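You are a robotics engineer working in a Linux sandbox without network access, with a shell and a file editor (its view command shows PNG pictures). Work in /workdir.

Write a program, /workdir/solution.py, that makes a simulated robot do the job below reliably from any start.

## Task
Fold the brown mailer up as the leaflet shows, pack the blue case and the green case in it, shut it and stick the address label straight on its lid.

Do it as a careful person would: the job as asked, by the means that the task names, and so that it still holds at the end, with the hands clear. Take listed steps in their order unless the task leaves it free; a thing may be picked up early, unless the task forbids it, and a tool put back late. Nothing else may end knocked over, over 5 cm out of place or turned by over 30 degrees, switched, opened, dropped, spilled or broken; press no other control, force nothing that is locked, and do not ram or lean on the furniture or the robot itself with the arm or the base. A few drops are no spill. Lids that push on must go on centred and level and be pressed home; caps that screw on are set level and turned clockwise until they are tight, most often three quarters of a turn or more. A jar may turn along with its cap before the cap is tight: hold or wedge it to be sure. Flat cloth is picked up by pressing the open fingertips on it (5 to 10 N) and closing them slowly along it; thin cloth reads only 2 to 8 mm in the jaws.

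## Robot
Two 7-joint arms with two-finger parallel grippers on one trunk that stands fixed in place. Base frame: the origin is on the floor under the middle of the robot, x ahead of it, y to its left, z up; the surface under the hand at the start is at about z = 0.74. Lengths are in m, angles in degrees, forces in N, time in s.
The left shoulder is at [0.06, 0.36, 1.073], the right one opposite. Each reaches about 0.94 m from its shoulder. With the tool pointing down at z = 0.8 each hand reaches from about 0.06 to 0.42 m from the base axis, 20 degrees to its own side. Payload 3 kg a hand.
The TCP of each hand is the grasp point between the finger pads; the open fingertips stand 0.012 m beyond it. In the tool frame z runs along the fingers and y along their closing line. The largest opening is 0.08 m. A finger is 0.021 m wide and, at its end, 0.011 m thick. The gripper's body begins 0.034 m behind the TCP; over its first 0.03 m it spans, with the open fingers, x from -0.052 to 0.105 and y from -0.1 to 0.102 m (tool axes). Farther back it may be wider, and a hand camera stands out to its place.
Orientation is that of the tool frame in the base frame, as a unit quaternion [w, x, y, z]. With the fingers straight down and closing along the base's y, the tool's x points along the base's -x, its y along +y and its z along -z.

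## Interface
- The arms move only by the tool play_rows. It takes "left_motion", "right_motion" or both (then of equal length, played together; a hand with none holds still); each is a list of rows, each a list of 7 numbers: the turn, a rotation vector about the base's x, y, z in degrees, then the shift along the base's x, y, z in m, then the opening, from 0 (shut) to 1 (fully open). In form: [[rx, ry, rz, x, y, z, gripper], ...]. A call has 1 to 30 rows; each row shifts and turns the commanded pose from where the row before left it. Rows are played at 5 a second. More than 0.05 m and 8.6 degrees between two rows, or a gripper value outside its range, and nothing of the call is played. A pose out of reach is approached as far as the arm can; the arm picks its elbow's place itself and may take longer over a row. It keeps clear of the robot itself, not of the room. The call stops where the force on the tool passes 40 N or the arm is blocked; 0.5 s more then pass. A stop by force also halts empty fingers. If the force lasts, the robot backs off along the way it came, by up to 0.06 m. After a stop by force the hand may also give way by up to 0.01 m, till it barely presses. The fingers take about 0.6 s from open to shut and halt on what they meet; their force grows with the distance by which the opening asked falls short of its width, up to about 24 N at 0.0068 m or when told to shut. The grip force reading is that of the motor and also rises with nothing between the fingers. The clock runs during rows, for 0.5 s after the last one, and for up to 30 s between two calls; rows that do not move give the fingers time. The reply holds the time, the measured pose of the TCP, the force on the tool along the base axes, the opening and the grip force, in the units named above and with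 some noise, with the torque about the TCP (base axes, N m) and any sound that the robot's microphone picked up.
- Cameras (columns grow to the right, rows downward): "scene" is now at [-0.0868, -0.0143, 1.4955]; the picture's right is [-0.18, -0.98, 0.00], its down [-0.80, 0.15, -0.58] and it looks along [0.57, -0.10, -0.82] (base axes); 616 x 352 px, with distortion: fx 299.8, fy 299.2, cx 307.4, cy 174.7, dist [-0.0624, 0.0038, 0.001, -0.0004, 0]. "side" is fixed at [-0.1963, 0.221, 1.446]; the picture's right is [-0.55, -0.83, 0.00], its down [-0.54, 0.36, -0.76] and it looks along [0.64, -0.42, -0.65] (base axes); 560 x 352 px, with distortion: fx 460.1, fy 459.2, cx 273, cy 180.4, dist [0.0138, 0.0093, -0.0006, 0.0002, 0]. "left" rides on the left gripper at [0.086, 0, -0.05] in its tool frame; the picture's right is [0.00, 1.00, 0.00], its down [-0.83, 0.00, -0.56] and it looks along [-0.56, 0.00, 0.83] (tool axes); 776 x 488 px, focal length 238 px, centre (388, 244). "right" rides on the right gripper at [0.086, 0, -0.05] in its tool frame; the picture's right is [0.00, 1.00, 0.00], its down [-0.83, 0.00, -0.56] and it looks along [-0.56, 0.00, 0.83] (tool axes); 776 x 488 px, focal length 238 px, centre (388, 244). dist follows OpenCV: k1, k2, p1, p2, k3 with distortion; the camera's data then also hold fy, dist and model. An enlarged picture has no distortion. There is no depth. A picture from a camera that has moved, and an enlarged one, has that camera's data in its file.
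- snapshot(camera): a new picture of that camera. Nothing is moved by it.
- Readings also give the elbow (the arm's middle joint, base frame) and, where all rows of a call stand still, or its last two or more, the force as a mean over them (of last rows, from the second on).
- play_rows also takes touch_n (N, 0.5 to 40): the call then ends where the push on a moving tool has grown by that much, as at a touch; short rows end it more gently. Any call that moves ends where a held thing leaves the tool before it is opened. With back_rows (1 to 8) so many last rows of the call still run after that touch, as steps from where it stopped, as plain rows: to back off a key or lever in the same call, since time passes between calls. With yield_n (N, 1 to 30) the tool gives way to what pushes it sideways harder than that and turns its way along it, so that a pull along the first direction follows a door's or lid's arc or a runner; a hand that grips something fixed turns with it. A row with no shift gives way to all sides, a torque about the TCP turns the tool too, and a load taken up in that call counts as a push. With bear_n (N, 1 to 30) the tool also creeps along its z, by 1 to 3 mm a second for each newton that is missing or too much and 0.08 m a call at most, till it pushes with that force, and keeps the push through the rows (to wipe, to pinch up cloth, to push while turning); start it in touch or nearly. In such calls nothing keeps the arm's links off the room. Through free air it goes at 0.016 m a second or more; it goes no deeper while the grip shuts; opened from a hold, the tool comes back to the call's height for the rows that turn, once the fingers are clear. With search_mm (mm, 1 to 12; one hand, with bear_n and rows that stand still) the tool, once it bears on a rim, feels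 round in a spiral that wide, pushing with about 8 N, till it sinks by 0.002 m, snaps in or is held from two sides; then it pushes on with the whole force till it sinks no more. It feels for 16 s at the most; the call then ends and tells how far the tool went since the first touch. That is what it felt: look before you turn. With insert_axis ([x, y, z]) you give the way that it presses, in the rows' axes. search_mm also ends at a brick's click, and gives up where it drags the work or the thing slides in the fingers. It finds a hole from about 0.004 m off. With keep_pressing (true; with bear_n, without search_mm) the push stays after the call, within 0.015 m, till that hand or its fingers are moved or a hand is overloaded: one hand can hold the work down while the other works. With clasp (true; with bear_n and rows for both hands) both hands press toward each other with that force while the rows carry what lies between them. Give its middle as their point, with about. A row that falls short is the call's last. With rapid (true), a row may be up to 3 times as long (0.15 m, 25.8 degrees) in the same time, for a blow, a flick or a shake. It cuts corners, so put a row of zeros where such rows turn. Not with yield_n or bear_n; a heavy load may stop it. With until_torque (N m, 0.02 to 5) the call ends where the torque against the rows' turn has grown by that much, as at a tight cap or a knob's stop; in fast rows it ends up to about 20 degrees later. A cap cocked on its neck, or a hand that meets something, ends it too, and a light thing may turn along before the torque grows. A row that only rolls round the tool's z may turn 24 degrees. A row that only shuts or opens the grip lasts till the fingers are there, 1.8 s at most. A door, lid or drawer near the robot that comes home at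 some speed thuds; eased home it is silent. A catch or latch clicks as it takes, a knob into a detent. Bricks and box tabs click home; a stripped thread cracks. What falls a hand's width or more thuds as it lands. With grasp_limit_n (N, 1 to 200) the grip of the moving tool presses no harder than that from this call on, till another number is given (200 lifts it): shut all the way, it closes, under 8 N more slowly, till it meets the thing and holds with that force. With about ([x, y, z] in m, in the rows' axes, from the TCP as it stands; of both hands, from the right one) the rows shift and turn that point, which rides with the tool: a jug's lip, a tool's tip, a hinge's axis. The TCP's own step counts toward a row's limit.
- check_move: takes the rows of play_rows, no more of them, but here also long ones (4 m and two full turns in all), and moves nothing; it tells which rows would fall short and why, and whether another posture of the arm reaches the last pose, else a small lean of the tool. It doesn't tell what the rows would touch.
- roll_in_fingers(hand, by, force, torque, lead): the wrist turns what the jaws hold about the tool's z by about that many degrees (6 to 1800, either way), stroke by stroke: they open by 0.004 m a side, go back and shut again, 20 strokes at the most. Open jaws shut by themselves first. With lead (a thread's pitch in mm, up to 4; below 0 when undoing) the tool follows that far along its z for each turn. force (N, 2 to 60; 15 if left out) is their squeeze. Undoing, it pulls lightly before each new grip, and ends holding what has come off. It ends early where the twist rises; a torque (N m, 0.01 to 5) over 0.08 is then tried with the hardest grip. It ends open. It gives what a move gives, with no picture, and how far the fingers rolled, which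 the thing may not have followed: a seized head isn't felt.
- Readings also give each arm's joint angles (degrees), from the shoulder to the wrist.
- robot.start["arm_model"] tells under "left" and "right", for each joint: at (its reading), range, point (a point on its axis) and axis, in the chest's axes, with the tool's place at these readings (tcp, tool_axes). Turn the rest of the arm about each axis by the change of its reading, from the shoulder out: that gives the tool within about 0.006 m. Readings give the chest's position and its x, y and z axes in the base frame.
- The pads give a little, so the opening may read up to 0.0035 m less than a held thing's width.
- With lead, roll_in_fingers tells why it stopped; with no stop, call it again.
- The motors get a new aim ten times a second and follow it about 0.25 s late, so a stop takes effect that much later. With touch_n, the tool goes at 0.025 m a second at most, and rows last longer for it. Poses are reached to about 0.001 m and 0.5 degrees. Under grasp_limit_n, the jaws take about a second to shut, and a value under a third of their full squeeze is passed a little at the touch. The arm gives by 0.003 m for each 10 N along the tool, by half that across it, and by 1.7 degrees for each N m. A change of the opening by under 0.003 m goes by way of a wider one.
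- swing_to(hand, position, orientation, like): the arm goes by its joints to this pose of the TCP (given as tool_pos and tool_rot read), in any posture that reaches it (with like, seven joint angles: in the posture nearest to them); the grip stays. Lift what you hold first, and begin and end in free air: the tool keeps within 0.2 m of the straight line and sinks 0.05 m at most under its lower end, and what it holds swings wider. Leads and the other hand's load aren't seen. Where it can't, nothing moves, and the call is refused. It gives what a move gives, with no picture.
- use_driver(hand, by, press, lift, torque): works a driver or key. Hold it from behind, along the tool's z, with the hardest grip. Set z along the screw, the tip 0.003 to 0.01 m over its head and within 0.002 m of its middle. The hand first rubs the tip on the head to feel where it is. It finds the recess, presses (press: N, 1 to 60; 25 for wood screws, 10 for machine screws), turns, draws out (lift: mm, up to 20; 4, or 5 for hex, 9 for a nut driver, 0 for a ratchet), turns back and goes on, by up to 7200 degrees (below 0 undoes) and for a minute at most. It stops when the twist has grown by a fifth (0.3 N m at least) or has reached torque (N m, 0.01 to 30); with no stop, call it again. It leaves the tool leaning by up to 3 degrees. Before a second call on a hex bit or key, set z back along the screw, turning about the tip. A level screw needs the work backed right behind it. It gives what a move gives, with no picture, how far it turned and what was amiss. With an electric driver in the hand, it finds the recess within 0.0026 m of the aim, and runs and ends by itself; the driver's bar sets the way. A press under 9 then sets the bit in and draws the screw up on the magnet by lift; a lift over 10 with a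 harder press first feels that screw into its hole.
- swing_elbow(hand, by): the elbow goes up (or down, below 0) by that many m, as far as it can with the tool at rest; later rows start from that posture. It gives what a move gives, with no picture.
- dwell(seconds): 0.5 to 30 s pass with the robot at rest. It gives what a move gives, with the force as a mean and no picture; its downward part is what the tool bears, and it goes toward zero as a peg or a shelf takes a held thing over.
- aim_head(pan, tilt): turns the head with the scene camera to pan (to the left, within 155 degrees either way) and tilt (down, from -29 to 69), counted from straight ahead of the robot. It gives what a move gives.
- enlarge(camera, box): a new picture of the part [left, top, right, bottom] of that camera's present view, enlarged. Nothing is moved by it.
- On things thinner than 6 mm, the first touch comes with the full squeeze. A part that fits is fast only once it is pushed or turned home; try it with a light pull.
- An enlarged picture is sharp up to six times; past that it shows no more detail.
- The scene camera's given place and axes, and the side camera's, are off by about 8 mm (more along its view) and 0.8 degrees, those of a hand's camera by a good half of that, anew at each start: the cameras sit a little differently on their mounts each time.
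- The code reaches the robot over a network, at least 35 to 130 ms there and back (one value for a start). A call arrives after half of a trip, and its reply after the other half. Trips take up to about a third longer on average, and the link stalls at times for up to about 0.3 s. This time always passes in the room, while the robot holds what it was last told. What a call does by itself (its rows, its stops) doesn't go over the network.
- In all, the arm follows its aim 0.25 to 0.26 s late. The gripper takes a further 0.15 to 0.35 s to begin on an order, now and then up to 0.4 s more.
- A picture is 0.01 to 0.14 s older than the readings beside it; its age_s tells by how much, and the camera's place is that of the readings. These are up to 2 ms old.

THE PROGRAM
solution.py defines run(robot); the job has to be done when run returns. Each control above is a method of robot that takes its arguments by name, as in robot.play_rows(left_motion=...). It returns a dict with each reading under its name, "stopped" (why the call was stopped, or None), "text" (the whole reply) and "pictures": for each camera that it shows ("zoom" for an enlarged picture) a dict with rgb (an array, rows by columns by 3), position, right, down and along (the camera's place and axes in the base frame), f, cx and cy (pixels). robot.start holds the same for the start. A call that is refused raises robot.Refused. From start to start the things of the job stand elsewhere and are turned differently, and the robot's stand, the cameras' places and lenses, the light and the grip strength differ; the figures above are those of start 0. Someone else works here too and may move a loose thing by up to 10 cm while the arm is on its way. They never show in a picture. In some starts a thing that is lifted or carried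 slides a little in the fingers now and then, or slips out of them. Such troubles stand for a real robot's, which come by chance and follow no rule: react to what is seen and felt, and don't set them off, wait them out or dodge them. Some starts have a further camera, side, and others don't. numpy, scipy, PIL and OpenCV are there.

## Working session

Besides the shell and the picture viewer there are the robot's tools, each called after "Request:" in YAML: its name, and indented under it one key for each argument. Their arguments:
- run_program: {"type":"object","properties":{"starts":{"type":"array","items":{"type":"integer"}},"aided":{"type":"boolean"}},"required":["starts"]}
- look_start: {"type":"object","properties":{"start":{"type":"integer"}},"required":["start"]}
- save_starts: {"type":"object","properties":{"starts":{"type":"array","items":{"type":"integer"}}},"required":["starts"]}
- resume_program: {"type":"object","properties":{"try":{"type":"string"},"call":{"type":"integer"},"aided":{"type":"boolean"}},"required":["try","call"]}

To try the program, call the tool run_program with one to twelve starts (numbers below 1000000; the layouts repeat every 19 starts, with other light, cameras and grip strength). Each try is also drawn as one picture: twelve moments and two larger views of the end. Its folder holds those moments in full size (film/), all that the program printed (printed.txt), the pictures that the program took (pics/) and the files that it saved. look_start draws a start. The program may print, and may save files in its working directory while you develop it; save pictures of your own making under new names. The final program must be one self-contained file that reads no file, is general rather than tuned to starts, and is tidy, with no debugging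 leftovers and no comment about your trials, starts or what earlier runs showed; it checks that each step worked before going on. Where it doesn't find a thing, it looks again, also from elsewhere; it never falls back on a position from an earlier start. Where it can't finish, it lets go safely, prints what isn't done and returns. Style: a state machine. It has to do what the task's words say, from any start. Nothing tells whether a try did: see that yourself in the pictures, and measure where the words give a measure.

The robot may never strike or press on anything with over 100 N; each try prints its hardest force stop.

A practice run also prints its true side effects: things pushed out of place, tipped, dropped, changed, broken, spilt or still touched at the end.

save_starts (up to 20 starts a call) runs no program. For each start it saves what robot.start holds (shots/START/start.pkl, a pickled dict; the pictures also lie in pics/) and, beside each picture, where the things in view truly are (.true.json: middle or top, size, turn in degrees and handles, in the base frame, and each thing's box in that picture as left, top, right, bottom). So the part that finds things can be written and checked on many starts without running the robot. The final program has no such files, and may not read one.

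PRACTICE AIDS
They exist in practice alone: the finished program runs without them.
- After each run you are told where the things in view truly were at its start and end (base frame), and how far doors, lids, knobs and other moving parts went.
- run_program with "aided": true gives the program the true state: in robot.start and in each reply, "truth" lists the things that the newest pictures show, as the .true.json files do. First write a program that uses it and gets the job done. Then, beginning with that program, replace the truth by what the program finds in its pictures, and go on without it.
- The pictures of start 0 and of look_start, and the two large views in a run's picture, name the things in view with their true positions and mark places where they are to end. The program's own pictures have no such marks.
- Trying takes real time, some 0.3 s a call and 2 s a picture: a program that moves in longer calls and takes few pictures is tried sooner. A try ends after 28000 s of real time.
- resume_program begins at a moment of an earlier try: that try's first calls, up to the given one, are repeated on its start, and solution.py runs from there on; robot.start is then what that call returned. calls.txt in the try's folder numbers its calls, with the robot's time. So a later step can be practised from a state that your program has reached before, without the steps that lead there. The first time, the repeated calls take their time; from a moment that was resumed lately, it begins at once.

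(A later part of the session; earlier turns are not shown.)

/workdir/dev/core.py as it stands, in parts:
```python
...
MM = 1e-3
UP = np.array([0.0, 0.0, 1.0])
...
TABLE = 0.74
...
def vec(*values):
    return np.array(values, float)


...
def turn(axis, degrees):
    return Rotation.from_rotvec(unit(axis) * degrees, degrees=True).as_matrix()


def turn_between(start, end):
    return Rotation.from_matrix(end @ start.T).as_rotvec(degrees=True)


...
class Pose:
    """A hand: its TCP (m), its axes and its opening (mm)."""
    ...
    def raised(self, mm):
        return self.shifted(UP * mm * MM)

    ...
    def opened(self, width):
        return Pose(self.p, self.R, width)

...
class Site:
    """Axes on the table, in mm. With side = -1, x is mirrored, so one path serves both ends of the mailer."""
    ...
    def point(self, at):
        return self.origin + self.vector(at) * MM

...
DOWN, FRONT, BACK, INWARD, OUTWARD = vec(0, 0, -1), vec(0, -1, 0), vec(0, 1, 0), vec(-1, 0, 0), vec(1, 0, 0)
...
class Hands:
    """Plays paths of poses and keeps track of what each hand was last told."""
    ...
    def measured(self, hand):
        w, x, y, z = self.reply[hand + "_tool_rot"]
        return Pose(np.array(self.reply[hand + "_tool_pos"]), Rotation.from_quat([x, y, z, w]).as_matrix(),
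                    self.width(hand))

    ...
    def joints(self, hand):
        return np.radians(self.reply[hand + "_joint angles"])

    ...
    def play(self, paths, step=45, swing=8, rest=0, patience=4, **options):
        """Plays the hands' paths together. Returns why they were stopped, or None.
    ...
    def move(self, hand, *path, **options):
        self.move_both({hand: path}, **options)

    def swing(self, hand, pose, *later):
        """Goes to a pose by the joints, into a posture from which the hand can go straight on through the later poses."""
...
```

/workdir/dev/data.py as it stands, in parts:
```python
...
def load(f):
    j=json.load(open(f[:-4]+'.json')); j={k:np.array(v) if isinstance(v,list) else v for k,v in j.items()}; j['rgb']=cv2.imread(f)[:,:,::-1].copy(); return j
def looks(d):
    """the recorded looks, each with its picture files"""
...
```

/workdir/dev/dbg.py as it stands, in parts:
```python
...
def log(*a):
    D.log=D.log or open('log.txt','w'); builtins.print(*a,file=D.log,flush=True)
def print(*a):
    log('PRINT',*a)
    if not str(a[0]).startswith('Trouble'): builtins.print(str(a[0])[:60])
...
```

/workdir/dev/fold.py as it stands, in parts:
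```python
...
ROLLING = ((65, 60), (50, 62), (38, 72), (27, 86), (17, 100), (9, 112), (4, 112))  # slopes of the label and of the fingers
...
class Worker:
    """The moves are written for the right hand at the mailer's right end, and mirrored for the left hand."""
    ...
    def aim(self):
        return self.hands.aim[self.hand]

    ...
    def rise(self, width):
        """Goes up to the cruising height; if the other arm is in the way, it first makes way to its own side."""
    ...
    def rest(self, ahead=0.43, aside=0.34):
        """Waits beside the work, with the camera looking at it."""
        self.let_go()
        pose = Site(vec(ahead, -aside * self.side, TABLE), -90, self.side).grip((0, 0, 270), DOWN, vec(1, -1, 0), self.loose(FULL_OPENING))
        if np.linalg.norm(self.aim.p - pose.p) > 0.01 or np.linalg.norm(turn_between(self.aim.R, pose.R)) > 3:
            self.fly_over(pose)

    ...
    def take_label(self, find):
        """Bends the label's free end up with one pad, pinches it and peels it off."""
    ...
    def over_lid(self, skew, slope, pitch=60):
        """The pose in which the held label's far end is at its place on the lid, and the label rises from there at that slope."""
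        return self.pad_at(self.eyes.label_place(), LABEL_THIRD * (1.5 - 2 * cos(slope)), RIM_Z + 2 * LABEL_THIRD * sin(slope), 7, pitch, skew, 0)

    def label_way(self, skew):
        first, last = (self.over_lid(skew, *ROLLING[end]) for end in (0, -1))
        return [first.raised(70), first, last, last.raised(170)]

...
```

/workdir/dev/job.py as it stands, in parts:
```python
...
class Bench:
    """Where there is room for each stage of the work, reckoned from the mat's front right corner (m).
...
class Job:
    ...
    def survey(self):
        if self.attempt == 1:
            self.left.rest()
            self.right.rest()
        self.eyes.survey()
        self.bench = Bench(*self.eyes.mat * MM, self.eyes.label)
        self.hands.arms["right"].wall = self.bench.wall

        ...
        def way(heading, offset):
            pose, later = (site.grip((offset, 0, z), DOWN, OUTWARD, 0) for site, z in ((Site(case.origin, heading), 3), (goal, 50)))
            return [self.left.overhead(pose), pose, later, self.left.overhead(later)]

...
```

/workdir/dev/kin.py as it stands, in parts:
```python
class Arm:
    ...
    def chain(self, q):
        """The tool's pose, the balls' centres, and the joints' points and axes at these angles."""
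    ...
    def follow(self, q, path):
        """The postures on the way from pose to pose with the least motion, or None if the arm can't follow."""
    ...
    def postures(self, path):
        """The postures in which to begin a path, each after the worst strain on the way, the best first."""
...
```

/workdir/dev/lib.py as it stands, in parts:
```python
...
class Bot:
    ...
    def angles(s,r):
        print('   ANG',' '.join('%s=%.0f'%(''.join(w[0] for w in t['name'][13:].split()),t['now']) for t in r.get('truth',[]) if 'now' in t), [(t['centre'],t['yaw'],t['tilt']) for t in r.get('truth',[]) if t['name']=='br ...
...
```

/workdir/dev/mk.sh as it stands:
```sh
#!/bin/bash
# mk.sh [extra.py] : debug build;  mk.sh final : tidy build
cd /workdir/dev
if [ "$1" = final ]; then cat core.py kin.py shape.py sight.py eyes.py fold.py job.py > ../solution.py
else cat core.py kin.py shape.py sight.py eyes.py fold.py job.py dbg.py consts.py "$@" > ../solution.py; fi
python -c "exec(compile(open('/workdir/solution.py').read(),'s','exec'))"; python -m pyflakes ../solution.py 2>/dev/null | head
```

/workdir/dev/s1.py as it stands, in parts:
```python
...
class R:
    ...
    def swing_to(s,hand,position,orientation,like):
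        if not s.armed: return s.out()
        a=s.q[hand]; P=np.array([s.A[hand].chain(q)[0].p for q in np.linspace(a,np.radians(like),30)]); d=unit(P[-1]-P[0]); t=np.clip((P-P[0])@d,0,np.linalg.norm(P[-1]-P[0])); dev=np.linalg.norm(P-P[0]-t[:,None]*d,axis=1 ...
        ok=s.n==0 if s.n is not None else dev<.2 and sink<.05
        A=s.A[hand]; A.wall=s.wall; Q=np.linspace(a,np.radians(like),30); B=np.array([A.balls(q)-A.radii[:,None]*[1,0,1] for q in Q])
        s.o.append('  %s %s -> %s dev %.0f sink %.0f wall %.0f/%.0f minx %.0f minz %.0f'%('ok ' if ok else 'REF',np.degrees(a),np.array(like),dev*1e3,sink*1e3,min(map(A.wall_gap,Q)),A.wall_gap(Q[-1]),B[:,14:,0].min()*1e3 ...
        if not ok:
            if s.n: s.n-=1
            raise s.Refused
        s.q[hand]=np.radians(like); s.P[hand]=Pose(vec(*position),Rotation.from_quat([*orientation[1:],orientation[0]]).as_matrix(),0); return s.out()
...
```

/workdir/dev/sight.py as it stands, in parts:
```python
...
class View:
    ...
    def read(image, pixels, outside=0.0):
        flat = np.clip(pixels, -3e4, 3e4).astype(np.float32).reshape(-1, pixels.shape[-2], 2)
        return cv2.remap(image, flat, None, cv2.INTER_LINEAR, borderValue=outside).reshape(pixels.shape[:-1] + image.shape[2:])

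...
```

```bash
cd /workdir/dev && cat > s2.py <<'EOF'
from s1 import *
def one(d):
    L=pickle.load(open(d+'/looks.pkl','rb'))
    ls=[l for l in L['looks'] if l['kind']=='find_label']; l=next(l for l in ls if l['reply']['right_tool_pos'][2]<.875); b=l['before']
    r=R(L['model'],l['reply'],None); H=Hands(r); H.arms['right'].wall=Bench(*b['mat']*MM,Site(*b['label'])).wall
    class E:
        site=Site(*b['site'])
        def label_place(s): return Site(s.site.point((19,0,0)),s.site.yaw)
    W=Worker(H,E(),'right'); H.swing=lambda *a: None; W.rise=lambda w: None; W.take_label(lambda: Site(*b['label']))
    return (int(d.split('start')[1]),np.degrees(r.q['right']).round(1).tolist(),[*b['site'][0][:2].round(3).tolist(),round(float(b['site'][1]))],W.skew)
from multiprocessing import Pool
out=Pool(2).map(one,sorted(glob.glob('../data/070/070_*'))+sorted(glob.glob('../data/069/069_*')))
open('picks.py','w').write('PICKS=%r\n'%out); print(*out,sep='\n')
EOF
python s2.py
cat > e52.py <<'EOF'
def tweak(job):
    E=job.eyes; R=job.right; H=job.hands; A=H.arms['right']; job.left.rest(); R.rest(); A.wall=-.58
    restp,restq=R.aim.opened(0),H.joints('right'); R.move(restp)
    def go(p,q): return H.swing_to('right',p,q)
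    def home():
        if not go(restp,restq): log('home refused'); H.swing('right',restp)
    for k,q,site,skew in PICKS:
        q=np.radians(q); p=A.chain(q)[0]; E.site=Site(vec(*site[:2],TABLE),site[2]); E.angles['back wall']=90
        first,last=(R.over_lid(skew,*ROLLING[i]) for i in(0,-1)); way=R.label_way(skew); q0=A.postures(way)[0][1]; t='%d'%k
        goals=dict(A=first.raised(70),C=first.raised(170),B=last.raised(170))
        for n,g in goals.items():
            w=A.follow(q0,[g])
            if w is None: t+=' %s-'%n; continue
            if np.linalg.norm(H.measured('right').p-p.p)>.01:
                home()
                if not go(p,q): t+=' nopick'; break
            t+=' %s%d'%(n,go(g,w[-1]))
        home(); w=A.follow(q0,[goals['B']]); ok=go(goals['B'],w[-1]); t+=' D%d'%ok
        if ok:
            s=H.play({'right':[way[0]]}); t+=' rows %s %s want %s'%(s,np.degrees(H.joints('right')).round().astype(int),np.degrees(q0).round().astype(int))
            H.play({'right':[goals['B']]}); home()
        log('RES',t)
    return False
EOF
./mk.sh picks.py e52.py
```

```text
(100, [24.9, -16.8, -28.2, 160.3, 125.4, -5.4, -60.1], [0.491, -0.107, -91], 10)
(101, [-13.0, 34.0, 16.1, 101.1, -52.8, 28.1, -199.2], [0.563, -0.061, -90], 0)
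(102, [-43.4, -12.6, 40.0, 154.6, 161.1, -0.5, -87.9], [0.48, -0.103, -88], 20)
(103, [0.5, 14.1, -1.7, 132.4, 65.9, 5.5, 0.2], [0.503, -0.089, -89], 10)
(104, [-16.9, 0.7, 12.7, 146.9, -68.9, 22.4, -181.1], [0.482, -0.147, -88], 10)
(105, [-2.8, 11.9, 5.6, 133.1, -62.1, 18.1, -182.2], [0.511, -0.046, -90], 0)
(106, [8.0, 5.2, -1.9, 143.3, 92.6, -2.3, -15.2], [0.49, -0.055, -87], 10)
(107, [14.5, 15.9, -7.3, 126.7, 115.0, -7.0, -43.3], [0.499, -0.057, -86], 20)
(108, [7.3, 15.7, -7.9, 132.6, 50.0, 2.7, 41.0], [0.518, -0.102, -88], 0)
(109, [-7.7, 1.9, 8.0, 147.4, 78.5, 4.5, 3.2], [0.502, -0.107, -92], 0)
(110, [-3.9, 11.0, 0.0, 138.5, 69.7, -2.6, 7.7], [0.489, -0.155, -87], 10)
(111, [11.2, -4.6, -0.5, 152.9, 105.6, 0.2, -33.1], [0.498, -0.039, -86], 10)
(21, [-4.0, 12.3, 15.4, 130.6, 121.6, -17.6, -12.8], [0.477, -0.046, -87], 0)
(25, [-12.6, 34.0, 15.8, 101.1, -52.6, 28.1, -199.1], [0.568, -0.044, -87], 0)
(27, [0.9, 14.8, -2.1, 131.8, 66.6, 5.5, -0.4], [0.489, -0.096, -88], 10)
(28, [-5.8, 0.4, 1.6, 147.1, -68.7, 22.3, -181.2], [0.476, -0.144, -89], 10)
(29, [2.8, 12.0, 0.3, 132.9, -59.9, 18.1, -182.4], [0.499, -0.044, -87], 0)
(30, [9.7, 5.0, -3.6, 143.5, 92.6, -2.3, -15.0], [0.49, -0.051, -90], 10)
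(31, [15.4, 15.9, -8.3, 126.9, 114.1, -6.7, -42.3], [0.498, -0.055, -89], 20)
(34, [-3.1, 10.9, -0.4, 138.7, 69.7, -2.7, 7.8], [0.475, -0.151, -88], 10)
(36, [-15.0, -1.9, 25.0, 151.6, 94.2, -1.4, -0.4], [0.499, -0.05, -84], 0)
(37, [10.9, 15.6, -4.3, 127.7, 107.9, -5.9, -38.7], [0.492, -0.055, -86], 20)
(42, [7.0, -0.7, -11.9, 150.7, -91.3, -2.3, -183.0], [0.499, -0.048, -84], 0)
(52, [-4.8, 7.8, 8.2, 134.9, 128.7, -10.1, -45.4], [0.476, -0.105, -89], 10)
```

Request:
run_program:
  starts: [110]
  aided: true

```text
start 110: the program ran to its end; ended at 1292 s after 341 calls; force stops 0; side effects: none; picture: runs/072_start110/film.png
truly, at the start (base frame, m): brown mailer middle [0.49, -0.317, 0.742], turned 85.0 degrees; case middle [0.452, 0.128, 0.748], turned 87.0 degrees; brown mailer inside top [0.486, -0.316, 0.743], turned 85.0 degrees; case middle [0.404, -0.038, 0.748], turned 136.0 degrees; address label middle [0.603, -0.527, 0.815], turned -79.0 degrees; brown mailer right inner wall middle [0.504, -0.141, 0.742], turned to -0.0 degrees (shut 90.0, open 0.0); brown mailer right wall top middle [0.502, -0.172, 0.742], turned to -0.0 degrees (shut 90.0, open 0.0); brown mailer right outer wall middle [0.499, -0.205, 0.742], turned to -0.0 degrees (shut 90.0, open 0.0); brown mailer right front ear middle [0.57, -0.224, 0.742], turned to -0.0 degrees (shut 90.0, open 0.0); brown mailer left back ear middle [0.409, -0.41, 0.742], turned to 0.0 degrees (shut 90.0, open 0.0); brown mailer left inner wall middle [0.475, -0.492, 0.742], turned to -0.0 degrees (shut 90.0, open 0.0); brown mailer left wall top middle [0.478, -0.461, 0.742], turned to -0.0 degrees (shut 90.0, open 0.0); brown mailer left lid wing middle [0.335, -0.397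, 0.742], turned to -0.0 degrees (shut 90.0, open 0.0); brown mailer right back ear middle [0.425, -0.211, 0.742], turned to -0.0 degrees (shut 90.0, open 0.0); brown mailer left outer wall middle [0.48, -0.429, 0.742], turned to -0.0 degrees (shut 90.0, open 0.0); brown mailer back wall middle [0.415, -0.311, 0.742], turned to -0.1 degrees (shut 90.0, open 0.0)
truly, at the end (base frame, m): brown mailer middle [0.49, -0.317, 0.742], turned 85.0 degrees; case middle [0.452, 0.128, 0.748], turned 87.0 degrees; brown mailer inside top [0.486, -0.316, 0.743], turned 85.0 degrees; case middle [0.404, -0.038, 0.748], turned 136.0 degrees; address label middle [0.603, -0.527, 0.815], turned -79.0 degrees; guide pin middle [0.44, 0.265, 0.792], turned -90.0 degrees; guide pin middle [0.39, 0.265, 0.792], turned -90.0 degrees; pin block middle [0.415, 0.265, 0.752], turned -90.0 degrees; brown mailer back wall middle [0.415, -0.311, 0.742], turned to -0.1 degrees (shut 90.0, open 0.0); nest tray middle [0.415, 0.44, 0.757], turned -90.0 degrees; small black plate middle [0.555, 0.355, 0.76], turned -90.0 degrees; brown mailer left back ear middle [0.409, -0.41, 0.742], turned to 0.0 degrees (shut 90.0, open 0.0); brown mailer lid middle [0.343, -0.305, 0.742], turned to -0.1 degrees (shut 90.0, open 0.0); small black plate middle [0.555, 0.275, 0.76], turned -90.0 degrees; brown mailer left outer wall middle [0.48, -0.429, 0.742], turned to -0.0 degrees (shut 90.0, open 0.0); brown mailer left lid wing middle [0.335, -0.397, 0.742], turned to -0.0 degrees (shut 90.0, open 0.0)
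truly, parts that move: brown mailer right inner wall turns from 90 (shut) to 0 (open) degrees: -0 at the start, -0 to -0 on the way, -0 at the end; brown mailer right wall top turns from 90 (shut) to 0 (open) degrees: -0 at the start, -0 to -0 on the way, -0 at the end; brown mailer right outer wall turns from 90 (shut) to 0 (open) degrees: -0 at the start, -0 to -0 on the way, -0 at the end; brown mailer right front ear turns from 90 (shut) to 0 (open) degrees: -0 at the start, -0 to -0 on the way, -0 at the end; brown mailer left back ear turns from 90 (shut) to 0 (open) degrees: 0 at the start, 0 to 0 on the way, 0 at the end; brown mailer left inner wall turns from 90 (shut) to 0 (open) degrees: -0 at the start, -0 to -0 on the way, -0 at the end; brown mailer left wall top turns from 90 (shut) to 0 (open) degrees: -0 at the start, -0 to -0 on the way, -0 at the end; brown mailer left lid wing turns from 90 (shut) to 0 (open) degrees: -0 at the start, -0 to -0 on the way, -0 at the end
```

```bash
cd /workdir/dev && grep -E "RES|home ref|CRASH" ../runs/072_start110/log.txt | cut -c1-170
```

```text
RES 100 A1 C1 B1 D1 rows None [124  44 -80 146  48  18 100] want [124  45 -81 146  49  19  99]
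RES 101 A1 C1 B1 D1 rows None [ 97  29 -61 136  36   8 100] want [ 97  30 -61 135  37   8  99]
RES 102 A1 C1 B1 D1 rows None [128  61 -82 143  52  33 101] want [129  65 -83 143  56  35  99]
RES 103 A1 C1 B1 D1 rows None [120  42 -78 143  44  18 102] want [121  44 -78 143  48  19  99]
RES 104 A1 C1 B1 D1 rows None [125  36 -84 153  44  10  96] want [125  37 -83 153  49  11  92]
RES 105 A1 C1 B1 D1 rows None [113  32 -70 141  43   9 100] want [113  31 -70 141  43   9 100]
RES 106 A1 C1 B1 D1 rows None [123  45 -78 141  45  20 103] want [124  48 -78 141  50  22 100]
RES 107 A1 C1 B1 D1 rows None [124  64 -81 135  52  36 102] want [125  69 -82 135  56  39 100]
RES 108 A1 C1 B1 D1 rows None [107  22 -70 147  36   2  96] want [108  23 -69 146  42   3  91]
RES 109 A1 C1 B1 D1 rows None [116  26 -76 149  45   5  94] want [118  30 -76 147  56   8  87]
RES 110 A1 C1 B1 D1 rows None [123  36 -82 152  51  10  88] want [123  37 -82 152  52  11  87]
RES 111 A1 C1 B1 D1 rows None [122  46 -77 138  46  21 102] want [122  48 -77 138  49  23 100]
RES 21 A1 C1 B1 D1 rows None [122  29 -75 146  43   7  99] want [122  29 -75 146  46   7  97]
RES 25 A1 C1 B1 D1 rows None [ 93  28 -56 134  32   7 101] want [ 94  29 -57 133  35   8  99]
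RES 27 A1 C1 B1 D1 rows None [124  41 -80 147  45  16 100] want [124  42 -80 146  47  17  99]
RES 28 A1 C1 B1 D1 rows None [127  37 -85 153  43  11  98] want [127  38 -84 153  47  12  95]
RES 29 A1 C1 B1 D1 rows None [114  29 -70 143  41   7  99] want [115  29 -70 143  42   7  98]
RES 30 A1 C1 B1 D1 rows None [125  53 -80 139  53  28 101] want [125  53 -80 139  54  27 101]
RES 31 A1 C1 B1 D1 rows None [125  69 -82 134  53  41 105] want [125  73 -83 133  58  44 102]
RES 34 A1 C1 B1 D1 rows None [127  36 -85 154  47  11  94] want [127  38 -84 154  51  12  91]
RES 36 A1 C1 B1 D1 rows None [112  25 -69 144  40   5  95] want [113  27 -69 143  47   6  89]
RES 37 A1 C1 B1 D1 rows None [126  66 -82 136  53  38 102] want [127  70 -82 135  57  40 100]
RES 42 A1 C1 B1 D1 rows None [112  26 -69 144  41   5  94] want [113  27 -69 143  47   6  90]
RES 52 A1 C1 B1 D1 rows None [127  41 -82 149  45  16 101] want [128  43 -82 149  49  17  99]
```

```bash
cd /workdir/dev && cat > e52.py <<'EOF'
def tweak(job):
    job.survey(); E=job.eyes; R=job.right; H=job.hands; A=H.arms['right']; R.take_label(E.find_label); R.rest(); A.wall=-.58
    restp,restq=R.aim.opened(0),H.joints('right')
    def go(p,q): return H.swing_to('right',p,q)
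    def home():
        if np.linalg.norm(H.measured('right').p-restp.p)<.01: return
        if not go(restp,restq): log('home refused'); R.rise(0); H.swing('right',restp)
    def to_pick(p,q):
        if np.linalg.norm(H.measured('right').p-p.p)<.01: return True
        home()
        if go(p,q): return True
        w=A.follow(q,[p.raised(100)])
        if go(p.raised(100),w[-1]): H.play({'right':[p.opened(0)]}); return True
    for k,q,site,skew in [c for c in PICKS if c[0] in(104,110,52,102,100,106,28,111,105)]:
        q=np.radians(q); p=A.chain(q)[0]; E.site=Site(vec(*site[:2],TABLE),site[2]); E.angles['back wall']=90
        first,last=(R.over_lid(skew,*ROLLING[i]) for i in(0,-1)); way=R.label_way(skew); q0=A.postures(way)[0][1]; t='%d'%k
        goals=dict(A=first.raised(70),C=first.raised(170),B=last.raised(170),V=R.over_lid(0,30,90).raised(170))
        for n,g in goals.items():
            w=A.follow(q0,[g])
            if w is None: t+=' %s-'%n; continue
            if not to_pick(p,q): t+=' nopick'; break
            t+=' %s%d'%(n,go(g,w[-1]))
        if to_pick(p,q):
            z=p.R[:,2]; ax=np.cross(z,DOWN); up=Pose(p.p+UP*.1,turn(ax,np.degrees(np.arcsin(np.linalg.norm(ax))))@p.R,0)
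            s=H.play({'right':[up]}); t+=' lev:%s G%d'%(s and s[:30],go(goals['V'],A.follow(q0,[goals['V']])[-1]))
        for n in 'BV':
            home(); t+=' D%s%d'%(n,go(goals[n],A.follow(q0,[goals[n]])[-1]))
        log('RES',t)
    return False
EOF
./mk.sh picks.py e52.py
```

```text
(no output)
```

Request:
run_program:
  starts: [110]
  aided: true

```text
start 110: the program crashed; ended at 58 s after 22 calls; force stops 0; side effects: order label is still touched; picture: runs/073_start110/film.png
truly, at the start (base frame, m): brown mailer middle [0.49, -0.317, 0.742], turned 85.0 degrees; case middle [0.452, 0.128, 0.748], turned 87.0 degrees; brown mailer inside top [0.486, -0.316, 0.743], turned 85.0 degrees; case middle [0.404, -0.038, 0.748], turned 136.0 degrees; address label middle [0.603, -0.527, 0.815], turned -79.0 degrees; brown mailer right inner wall middle [0.504, -0.141, 0.742], turned to -0.0 degrees (shut 90.0, open 0.0); brown mailer right wall top middle [0.502, -0.172, 0.742], turned to -0.0 degrees (shut 90.0, open 0.0); brown mailer right outer wall middle [0.499, -0.205, 0.742], turned to -0.0 degrees (shut 90.0, open 0.0); brown mailer right front ear middle [0.57, -0.224, 0.742], turned to -0.0 degrees (shut 90.0, open 0.0); brown mailer left back ear middle [0.409, -0.41, 0.742], turned to 0.0 degrees (shut 90.0, open 0.0); brown mailer left inner wall middle [0.475, -0.492, 0.742], turned to -0.0 degrees (shut 90.0, open 0.0); brown mailer left wall top middle [0.478, -0.461, 0.742], turned to -0.0 degrees (shut 90.0, open 0.0); brown mailer left lid wing middle [0.335, -0.397, 0.742], turned to -0.0 degrees (shut 90.0, open 0.0); brown mailer right back ear middle [0.425, -0.211, 0.742], turned to -0.0 degrees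 (shut 90.0, open 0.0); brown mailer left outer wall middle [0.48, -0.429, 0.742], turned to -0.0 degrees (shut 90.0, open 0.0); brown mailer back wall middle [0.415, -0.311, 0.742], turned to -0.1 degrees (shut 90.0, open 0.0)
truly, at the end (base frame, m): brown mailer middle [0.49, -0.317, 0.742], turned 85.0 degrees; case middle [0.452, 0.128, 0.748], turned 87.0 degrees; brown mailer inside top [0.486, -0.316, 0.743], turned 85.0 degrees; case middle [0.404, -0.038, 0.748], turned 136.0 degrees; address label middle [0.431, -0.339, 0.995], turned 45.0 degrees; brown mailer back wall middle [0.415, -0.311, 0.742], turned to -0.1 degrees (shut 90.0, open 0.0); brown mailer left back ear middle [0.409, -0.41, 0.742], turned to 0.0 degrees (shut 90.0, open 0.0); brown mailer lid middle [0.343, -0.305, 0.742], turned to -0.1 degrees (shut 90.0, open 0.0); brown mailer left outer wall middle [0.48, -0.429, 0.742], turned to -0.0 degrees (shut 90.0, open 0.0); brown mailer left lid wing middle [0.335, -0.397, 0.742], turned to -0.0 degrees (shut 90.0, open 0.0); brown mailer right back ear middle [0.425, -0.211, 0.742], turned to -0.0 degrees (shut 90.0, open 0.0); brown mailer left wall top middle [0.478, -0.461, 0.742], turned to -0.0 degrees (shut 90.0, open 0.0); brown mailer front wall middle [0.564, -0.323, 0.742], turned to -0.0 degrees (shut 90.0, open 0.0); brown mailer left front ear middle [0.554, -0.422, 0.742], turned to -0.0 degrees (shut 90.0, open 0.0); brown mailer right lid wing middle [0.351, -0.212, 0.742], turned to -0.0 degrees (shut 90.0, open 0.0); brown mailer right outer wall middle [0.499, -0.205, 0.742], turned to -0.0 degrees (shut 90.0, open 0.0)
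truly, parts that move: brown mailer right inner wall turns from 90 (shut) to 0 (open) degrees: -0 at the start, -0 to -0 on the way, -0 at the end; brown mailer right wall top turns from 90 (shut) to 0 (open) degrees: -0 at the start, -0 to -0 on the way, -0 at the end; brown mailer right outer wall turns from 90 (shut) to 0 (open) degrees: -0 at the start, -0 to -0 on the way, -0 at the end; brown mailer right front ear turns from 90 (shut) to 0 (open) degrees: -0 at the start, -0 to -0 on the way, -0 at the end; brown mailer left back ear turns from 90 (shut) to 0 (open) degrees: 0 at the start, 0 to 0 on the way, 0 at the end; brown mailer left inner wall turns from 90 (shut) to 0 (open) degrees: -0 at the start, -0 to -0 on the way, -0 at the end; brown mailer left wall top turns from 90 (shut) to 0 (open) degrees: -0 at the start, -0 to -0 on the way, -0 at the end; brown mailer left lid wing turns from 90 (shut) to 0 (open) degrees: -0 at the start, -0 to -0 on the way, -0 at the end
Traceback (most recent call last):
  File "solution.py", line 2137, in run
    first=tweak(job)
  File "solution.py", line 2165, in tweak
    if not to_pick(p,q): t+=' nopick'; break
           ~~~~~~~^^^^^
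  File "solution.py", line 2157, in to_pick
    if go(p.raised(100),w[-1]): H.play({'right':[p.opened(0)]}); return True
                        ~^^^^
TypeError: 'NoneType' object is not subscriptable
```

```bash
cd /workdir/dev && grep -E "RES|home ref|CRASH" -A0 ../runs/073_start110/log.txt | grep -v '^--' | cut -c1-170; tail -5 ../runs/073_start110/log.txt | cut -c1-200
```

```text
18 t52 take_label:1592<tweak:2146 R p[-203 -120 150.1] F[-1  0  0] w0.3
19 t53 take_label:1593<tweak:2146 R p[-163 -117 180.8] F[0 0 0] w0.3
20 t54 rise:1057<fly_over:1063 R p[-162 -115 251.1] F[0 0 1] w0.3
21 t57 swing_into:253<<genexpr>:219 R p[-27 56 282.0] F[-1  1 -1] w0.3 q[ -7 -28  10 154   6  54 -46]
22 swing_to ['go:2148', 'to_pick:2155'] REFUSED it found no way there; nothing moved
```

```bash
cd /workdir/dev && python - <<'EOF'
s=open('s1.py').read()
i=s.index("A=s.A[hand]; A.wall"); j=s.index("        if not ok:")
s=s[:i]+'''A=s.A[hand]; Q=np.linspace(a,np.radians(like),30); T=[A.chain(q)[0] for q in Q]; u=T[0].R.T@UP; ang=lambda c: np.degrees(np.arccos(np.clip(c,-1,1)))
        tilt=[ang(-t.R[2,2]) for t in T]; lean=[ang((t.R@u)[2]) for t in T]; spin=turn_between(T[0].R,T[-1].R); off=max(np.linalg.norm(turn_between(Rotation.from_rotvec(spin*f,degrees=True).as_matrix()@T[0].R,t.R)) for f,t in zip(np.linspace(0,1,30),T))
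        s.o.append('  %s -> %s dev %.0f sink %.0f tilt %.0f/%.0f/%.0f lean %.0f/%.0f off %.0f'%('ok ' if ok else 'REF',np.array(like),dev*1e3,sink*1e3,tilt[0],max(tilt),tilt[-1],max(lean),lean[-1],off))
'''+s[j:]
open('s1.py','w').write(s)
EOF
python s1.py '../data/070/070_*' 2>&1 | cut -c1-170
```

```text
070_start100 skew 10 refused 4 wall -0.581
  REF -> [125.  46. -81. 146.  50.  20. 100.] dev 84 sink 75 tilt 31/31/31 lean 15/0 off 15
  REF -> [123.  38. -84. 153.  52.  12.  90.] dev 76 sink 73 tilt 31/31/31 lean 14/0 off 14
  REF -> [125.  52. -79. 138.  47.  27. 108.] dev 95 sink 72 tilt 31/31/31 lean 16/0 off 16
  REF -> [119.  29. -88. 158.  52.   3.  80.] dev 67 sink 65 tilt 31/31/31 lean 13/0 off 13
  ok  -> [123.  57. -77. 128.  45.  34. 115.] dev 111 sink 63 tilt 31/31/31 lean 18/0 off 18
070_start101 skew 0 refused 0 wall -0.533
  ok  -> [ 97.  29. -61. 136.  37.   8.  99.] dev 81 sink 72 tilt 30/30/30 lean 50/0 off 180
070_start102 skew 20 refused 4 wall -0.577
  REF -> [129.  65. -83. 143.  56.  35.  99.] dev 199 sink 194 tilt 36/36/36 lean 37/0 off 37
  REF -> [127.  60. -83. 150.  60.  28.  89.] dev 194 sink 183 tilt 36/36/36 lean 34/0 off 34
  REF -> [128.  68. -82. 134.  52.  42. 107.] dev 201 sink 198 tilt 36/36/36 lean 39/0 off 39
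  REF -> [122.  53. -84. 156.  66.  19.  77.] dev 181 sink 166 tilt 36/36/36 lean 31/0 off 31
  ok  -> [126.  71. -81. 123.  48.  48. 115.] dev 202 sink 195 tilt 36/36/36 lean 42/0 off 42
070_start103 skew 10 refused 1 wall -0.577
  REF -> [122.  45. -79. 143.  48.  19.  99.] dev 106 sink 103 tilt 32/32/31 lean 17/0 off 17
  ok  -> [120.  37. -81. 150.  49.  11.  90.] dev 91 sink 87 tilt 32/32/31 lean 15/0 off 15
070_start104 skew 10 refused 30 wall -0.633
  REF -> [125.  37. -83. 152.  48.  11.  93.] dev 133 sink 122 tilt 31/31/31 lean 48/0 off 176
  REF -> [122.  28. -87. 158.  48.   3.  83.] dev 109 sink 102 tilt 31/31/31 lean 44/0 off 176
  REF -> [126.  45. -80. 145.  47.  19. 101.] dev 144 sink 135 tilt 31/31/31 lean 51/0 off 176
  REF -> [120.  19. -95. 162.  46.  -5.  73.] dev 81 sink 74 tilt 31/31/31 lean 44/0 off 176
  REF -> [123.  44. -76. 137.  34.  23. 116.] dev 127 sink 123 tilt 31/31/31 lean 52/0 off 175
  REF -> [ 123.   12. -117.  167.   12.  -10.   87.] dev 75 sink 60 tilt 31/31/31 lean 47/0 off 176
  ok  -> [125.  29. -87. 155.  22.   7. 112.] dev 110 sink 102 tilt 31/31/31 lean 48/0 off 176
070_start105 skew 0 refused 2 wall -0.529
  REF -> [113.  31. -70. 141.  43.   9. 100.] dev 77 sink 73 tilt 30/30/30 lean 47/0 off 175
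  REF -> [111.  23. -73. 149.  42.   2.  92.] dev 59 sink 55 tilt 30/30/30 lean 48/0 off 176
  ok  -> [113.  39. -67. 132.  43.  16. 107.] dev 90 sink 87 tilt 30/30/30 lean 48/0 off 174
070_start106 skew 10 refused 4 wall -0.533
  REF -> [124.  48. -78. 141.  50.  22. 100.] dev 106 sink 103 tilt 31/31/31 lean 16/0 off 16
  REF -> [123.  41. -81. 149.  52.  14.  91.] dev 95 sink 92 tilt 31/31/31 lean 14/0 off 15
  REF -> [123.  53. -76. 132.  47.  29. 108.] dev 113 sink 108 tilt 31/31/31 lean 18/0 off 18
  REF -> [121.  32. -84. 155.  53.   6.  81.] dev 78 sink 73 tilt 31/31/31 lean 12/0 off 12
  ok  -> [121.  58. -74. 121.  45.  36. 115.] dev 118 sink 107 tilt 31/31/31 lean 19/0 off 19
070_start107 skew 20 refused 0 wall -0.537
  ok  -> [125.  69. -82. 135.  56.  39. 100.] dev 136 sink 133 tilt 36/36/36 lean 18/0 off 19
070_start108 skew 0 refused 0 wall -0.585
  ok  -> [108.  22. -70. 147.  37.   2.  94.] dev 35 sink 27 tilt 30/30/30 lean 5/0 off 5
070_start109 skew 0 refused 0 wall -0.577
  ok  -> [118.  30. -77. 147.  54.   8.  88.] dev 81 sink 77 tilt 30/30/30 lean 14/0 off 14
070_start110 skew 10 refused 16 wall -0.633
  REF -> [123.  37. -83. 152.  51.  11.  88.] dev 90 sink 86 tilt 31/32/32 lean 13/0 off 13
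  REF -> [120.  27. -86. 158.  51.   2.  78.] dev 65 sink 63 tilt 31/31/31 lean 10/0 off 10
  REF -> [124.  45. -80. 145.  50.  19.  97.] dev 107 sink 104 tilt 31/31/31 lean 16/0 off 16
  REF -> [117.  17. -94. 162.  48.  -6.  68.] dev 36 sink 33 tilt 31/31/31 lean 7/0 off 6
  REF -> [122.  33. -80. 148.  23.  12. 116.] dev 76 sink 70 tilt 31/31/31 lean 12/0 off 12
  REF -> [ 121.   17. -105.  165.   14.   -7.   96.] dev 31 sink 29 tilt 31/31/31 lean 7/0 off 7
  ok  -> [122.  42. -75. 138.  31.  21. 116.] dev 95 sink 87 tilt 31/31/31 lean 15/0 off 15
070_start111 skew 10 refused 4 wall -0.525
  REF -> [123.  49. -77. 138.  50.  23. 100.] dev 111 sink 108 tilt 32/32/31 lean 20/0 off 20
  REF -> [122.  42. -79. 146.  52.  16.  91.] dev 104 sink 101 tilt 32/32/31 lean 18/0 off 18
  REF -> [121.  55. -75. 128.  47.  30. 108.] dev 115 sink 110 tilt 32/32/31 lean 22/0 off 22
  REF -> [120.  34. -82. 152.  54.   8.  81.] dev 91 sink 86 tilt 32/32/31 lean 16/0 off 16
  ok  -> [119.  60. -74. 117.  45.  37. 116.] dev 121 sink 106 tilt 32/32/31 lean 23/0 off 23
```

```bash
cd /workdir/dev; ls; cat mk.sh; wc -l core.py kin.py shape.py sight.py eyes.py fold.py job.py
```

```text
c1.py
clear.py
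consts.py
core.py
data.py
dbg.py
e32.py
e40.py
e41.py
e42.py
e50.py
e51.py
e52.py
ed.py
eyes.py
fold.py
g.py
job.py
kin.py
lay.py
lib.py
lk.py
m.py
mk.sh
mo.py
mock.py
mont.py
obst.py
off.py
old
old65
old66
old68
old70
ortho.py
p
picks.py
pipe.py
pr.sh
pv.py
re2.py
rp.py
rs.py
s1.py
s2.py
sec.sh
shape.py
sight.py
smoke.py
st1.py
stub.py
sum.sh
t.py
t1.py
t10.py
t11.py
t12.py
t13.py
t14.py
t2.py
t3.py
t4.py
t5.py
t6.py
t7.py
t8.py
t9.py
v1.py
v10.py
v11.py
v12.py
v13.py
v2.py
v3.py
v4.py
v5.py
v6.py
v7.py
v8.py
v9.py
#!/bin/bash
# mk.sh [extra.py] : debug build;  mk.sh final : tidy build
cd /workdir/dev
if [ "$1" = final ]; then cat core.py kin.py shape.py sight.py eyes.py fold.py job.py > ../solution.py
else cat core.py kin.py shape.py sight.py eyes.py fold.py job.py dbg.py consts.py "$@" > ../solution.py; fi
python -c "exec(compile(open('/workdir/solution.py').read(),'s','exec'))"; python -m pyflakes ../solution.py 2>/dev/null | head
  269 core.py
  117 kin.py
   41 shape.py
  295 sight.py
  265 eyes.py
  674 fold.py
  391 job.py
 2052 total
```

```bash
cd /workdir/dev; cat core.py
```

```text
import re
from contextlib import suppress
from dataclasses import dataclass
from enum import Enum
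from functools import partial
from itertools import cycle, product

import cv2
import numpy as np
from scipy.linalg import block_diag
from scipy.optimize import least_squares
from scipy.spatial.transform import Rotation

MM = 1e-3
UP = np.array([0.0, 0.0, 1.0])
HANDS = ("left", "right")
TABLE = 0.74
FULL_OPENING = 80.0
TIP = 12.0      # mm from the TCP to the fingertips
GIVE = 0.3      # mm by which the arm gives for each newton along the tool
FINGER = 11.0   # mm, thickness of a fingertip


class Trouble(Exception):
    """A step did not go as it should."""


class Lost(Trouble):
    """A thing is not seen."""


# ---------------------------------------------------------------- geometry

def vec(*values):
    return np.array(values, float)


def unit(v):
    return np.asarray(v, float) / np.linalg.norm(v)


def cos(degrees):
    return np.cos(np.radians(degrees))


def sin(degrees):
    return np.sin(np.radians(degrees))


def wrap(degrees, period=360):
    return (degrees + period / 2) % period - period / 2


def turn(axis, degrees):
    return Rotation.from_rotvec(unit(axis) * degrees, degrees=True).as_matrix()


def turn_between(start, end):
    return Rotation.from_matrix(end @ start.T).as_rotvec(degrees=True)


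@dataclass
class Pose:
    """A hand: its TCP (m), its axes and its opening (mm)."""
    p: np.ndarray
    R: np.ndarray
    width: float

    def shifted(self, by):
        return Pose(self.p + by, self.R, self.width)

    def raised(self, mm):
        return self.shifted(UP * mm * MM)

    def backed(self, mm):
        return self.shifted(-self.R[:, 2] * mm * MM)

    def opened(self, width):
        return Pose(self.p, self.R, width)

    def turned(self, axis, degrees, about):
        R = turn(axis, degrees)
        return Pose(about + R @ (self.p - about), R @ self.R, self.width)


@dataclass
class Site:
    """Axes on the table, in mm. With side = -1, x is mirrored, so one path serves both ends of the mailer."""
    origin: np.ndarray
    yaw: float
    side: int = 1

    def facing(self, side):
        return Site(self.origin, self.yaw, side)

    def vector(self, v):
        return turn(UP, self.yaw) @ (np.asarray(v, float) * [self.side, 1, 1])

    def point(self, at):
        return self.origin + self.vector(at) * MM

    def components(self, v):
        return (turn(UP, self.yaw).T @ v) * [self.side, 1, 1]

    def local(self, p):
        return self.components(p - self.origin) / MM

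    def grip(self, at, along, camera, width, toward=None, by=0.0):
        """The pose with the fingers along `along` and the fingertips' middle at `at`.

        With `toward`, it is the point `by` mm to that side on the closing line that lies at `at`.
        """
        z = unit(self.vector(along))
        y = unit(np.cross(z, self.vector(camera)))
        p = self.point(at) - z * TIP * MM
        if toward is not None:
            p = p - y * np.sign(y @ self.vector(toward)) * by * MM
        return Pose(p, np.column_stack([np.cross(y, z), y, z]), width)


DOWN, FRONT, BACK, INWARD, OUTWARD = vec(0, 0, -1), vec(0, -1, 0), vec(0, 1, 0), vec(-1, 0, 0), vec(1, 0, 0)


def leaning(toward, degrees):
    """The fingers' direction for a hand that leans over to that side."""
    return DOWN * cos(degrees) - unit(toward) * sin(degrees)


# ---------------------------------------------------------------- motion

class Hands:
    """Plays paths of poses and keeps track of what each hand was last told."""

    def __init__(self, robot):
        self.robot = robot
        self.reply = robot.start if "left_tool_pos" in robot.start else robot.dwell(seconds=0.5)
        self.aim = {hand: self.measured(hand) for hand in HANDS}
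        self.arms = {hand: Arm(hand, robot.start["arm_model"][hand], self.reply) for hand in HANDS}
        self.heard = ""

    def measured(self, hand):
        w, x, y, z = self.reply[hand + "_tool_rot"]
        return Pose(np.array(self.reply[hand + "_tool_pos"]), Rotation.from_quat([x, y, z, w]).as_matrix(),
                    self.width(hand))

    def width(self, hand):
        return float(np.clip(self.reply[hand + "_gripper_width"] / MM, 0, FULL_OPENING))

    def force(self, hand):
        return np.array(self.reply[hand + "_force"])

    def torque(self, hand):
        return np.array(self.reply[hand + "_ft_torque"])

    def joints(self, hand):
        return np.radians(self.reply[hand + "_joint angles"])

    def take_over(self, hand):
        self.aim[hand] = self.measured(hand).opened(self.aim[hand].width)

    def steps(self, paths, step, swing):
        """Cuts the hands' paths into equally many steps of at most `step` mm and `swing` degrees."""
        poses = {hand: [self.aim[hand]] for hand in paths}
        for goals in zip(*paths.values()):
            legs = [(done, done[-1], goal, turn_between(done[-1].R, goal.R)) for done, goal in zip(poses.values(), goals)]
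            size = max(max(np.linalg.norm(goal.p - last.p) / MM / step, np.linalg.norm(spin) / swing) for _, last, goal, spin in legs)
            count = max(1, int(np.ceil(size - 1e-6)))
            for done, last, goal, spin in legs:
                done += [Pose(last.p + (goal.p - last.p) * part, Rotation.from_rotvec(spin * part, degrees=True).as_matrix() @ last.R, goal.width)
                         for part in np.arange(1, count + 1) / count]
        return poses

    def fell_short(self):
        misses = re.findall(r"short by ([\d.]+) m and ([\d.]+) degrees", self.reply["text"])
        return "out of reach" in self.reply["text"] and (not misses or any(float(way) > 3 * MM or float(angle) > 2 for way, angle in misses))

    def play(self, paths, step=45, swing=8, rest=0, patience=4, **options):
        """Plays the hands' paths together. Returns why they were stopped, or None.

        Card that shifts in the fingers stops a call as if it had been dropped; `patience` is how often to go on then.
        """
        poses = {hand: path + path[-1:] * rest for hand, path in self.steps(paths, step, swing).items()}
        for first in range(0, len(next(iter(poses.values()))) - 1, 30):
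            parts = {hand: path[first:first + 31] for hand, path in poses.items()}
            rows = {hand + "_motion": [np.r_[turn_between(a.R, b.R), b.p - a.p, np.clip(b.width / FULL_OPENING, 0, 1)].tolist()
                                       for a, b in zip(part, part[1:])] for hand, part in parts.items()}
            self.reply = self.robot.play_rows(**rows, **options)
            self.heard += self.reply["text"]
            for hand, part in parts.items():
                self.aim[hand] = part[-1].shifted(self.aim[hand].p - part[0].p)
            stopped = self.reply["stopped"]
            if stopped or self.fell_short():
                for hand in HANDS:
                    self.take_over(hand)
                row = re.search(r"in row (\d+)", stopped or "")
                if row and "left the tool" in stopped and patience:
                    return self.play({hand: path[first + int(row[1]):] for hand, path in poses.items()}, patience=patience - 1, **options)
                return stopped or "out of reach"
            for hand in paths if "bear_n" in options else ():
                aim = self.aim[hand]
                axis = vec(*options.get("insert_axis", aim.R[:, 2]))
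                crept = (self.measured(hand).p - aim.p - GIVE * MM * self.force(hand)) @ axis
                self.aim[hand] = aim.shifted(axis * crept)
        return None

    def move_both(self, paths, **options):
        """Plays paths that have to run to their end."""
        stopped = self.play(paths, **options)
        if stopped:
            raise Trouble(f"the {' and '.join(paths)} hand was stopped: {stopped}")

    def move(self, hand, *path, **options):
        self.move_both({hand: path}, **options)

    def swing(self, hand, pose, *later):
        """Goes to a pose by the joints, into a posture from which the hand can go straight on through the later poses."""
        postures = [posture for _, posture in self.arms[hand].postures([pose, *later])]
        for _ in range(3):
            if any(self.swing_into(hand, pose, posture) for posture in postures):
                return
            if not any(self.swing_halfway(hand, pose, posture) for posture in postures):
                break
        raise Trouble(f"the {hand} hand finds no way to its place")

    def swing_halfway(self, hand, pose, posture):
        arm, here = self.arms[hand], self.aim[hand].p
        between = (self.joints(hand) + posture) / 2
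        stop = Pose(vec(*(here + pose.p)[:2] / 2, max(here[2], pose.p[2]) + 0.05), arm.chain(between)[0].R, self.aim[hand].width)
        way = arm.follow(between, [stop])
        return way is not None and self.swing_into(hand, stop, way[-1])

    def swing_into(self, hand, pose, posture):
        """Swings clear of the wall and of the other arm, if need be at a place beside the pose. Tells whether there was a way."""
        arm, other = self.arms[hand], HANDS[hand == "left"]
        outward, now = vec(0, 1 if hand == "left" else -1, 0), self.joints(hand)
        room = min(-3, arm.wall_gap(now) - 5), min(35, arm.gap(now, self.arms[other], self.joints(other)) - 5)

        def clear(way, gap=room[1]):
            return way is not None and all(arm.wall_gap(q) > room[0] and arm.gap(q, self.arms[other], self.joints(other)) > gap for q in way)

        for aside in (0, 0.07, -0.07, 0.14, -0.14, 0.21):
            goal = pose.shifted(outward * aside)
            level = Pose(goal.p, self.aim[hand].R, self.aim[hand].width)
            last_leg = arm.follow(posture, [goal])
            if not clear(last_leg, 0):
                continue
            if not clear(np.linspace(now, last_leg[-1], 12)):
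                first_leg = arm.follow(now, [level])
                if not clear(first_leg, 0) or not clear(np.linspace(first_leg[-1], last_leg[-1], 12)):
                    continue
                self.move(hand, level)
                now = self.joints(hand)
            if self.swing_to(hand, goal, last_leg[-1]):
                if aside:
                    self.move(hand, pose)
                return True
        return False

    def swing_to(self, hand, pose, angles):
        x, y, z, w = Rotation.from_matrix(pose.R).as_quat()
        try:
            self.reply = self.robot.swing_to(hand=hand, position=pose.p.tolist(), orientation=[w, x, y, z], like=np.degrees(angles).tolist())
        except self.robot.Refused:
            return False
        self.aim[hand] = pose.opened(self.aim[hand].width)
        if self.reply["stopped"]:
            self.take_over(hand)
            raise Trouble(f"the {hand} hand was stopped: {self.reply['stopped']}")
        return True
```

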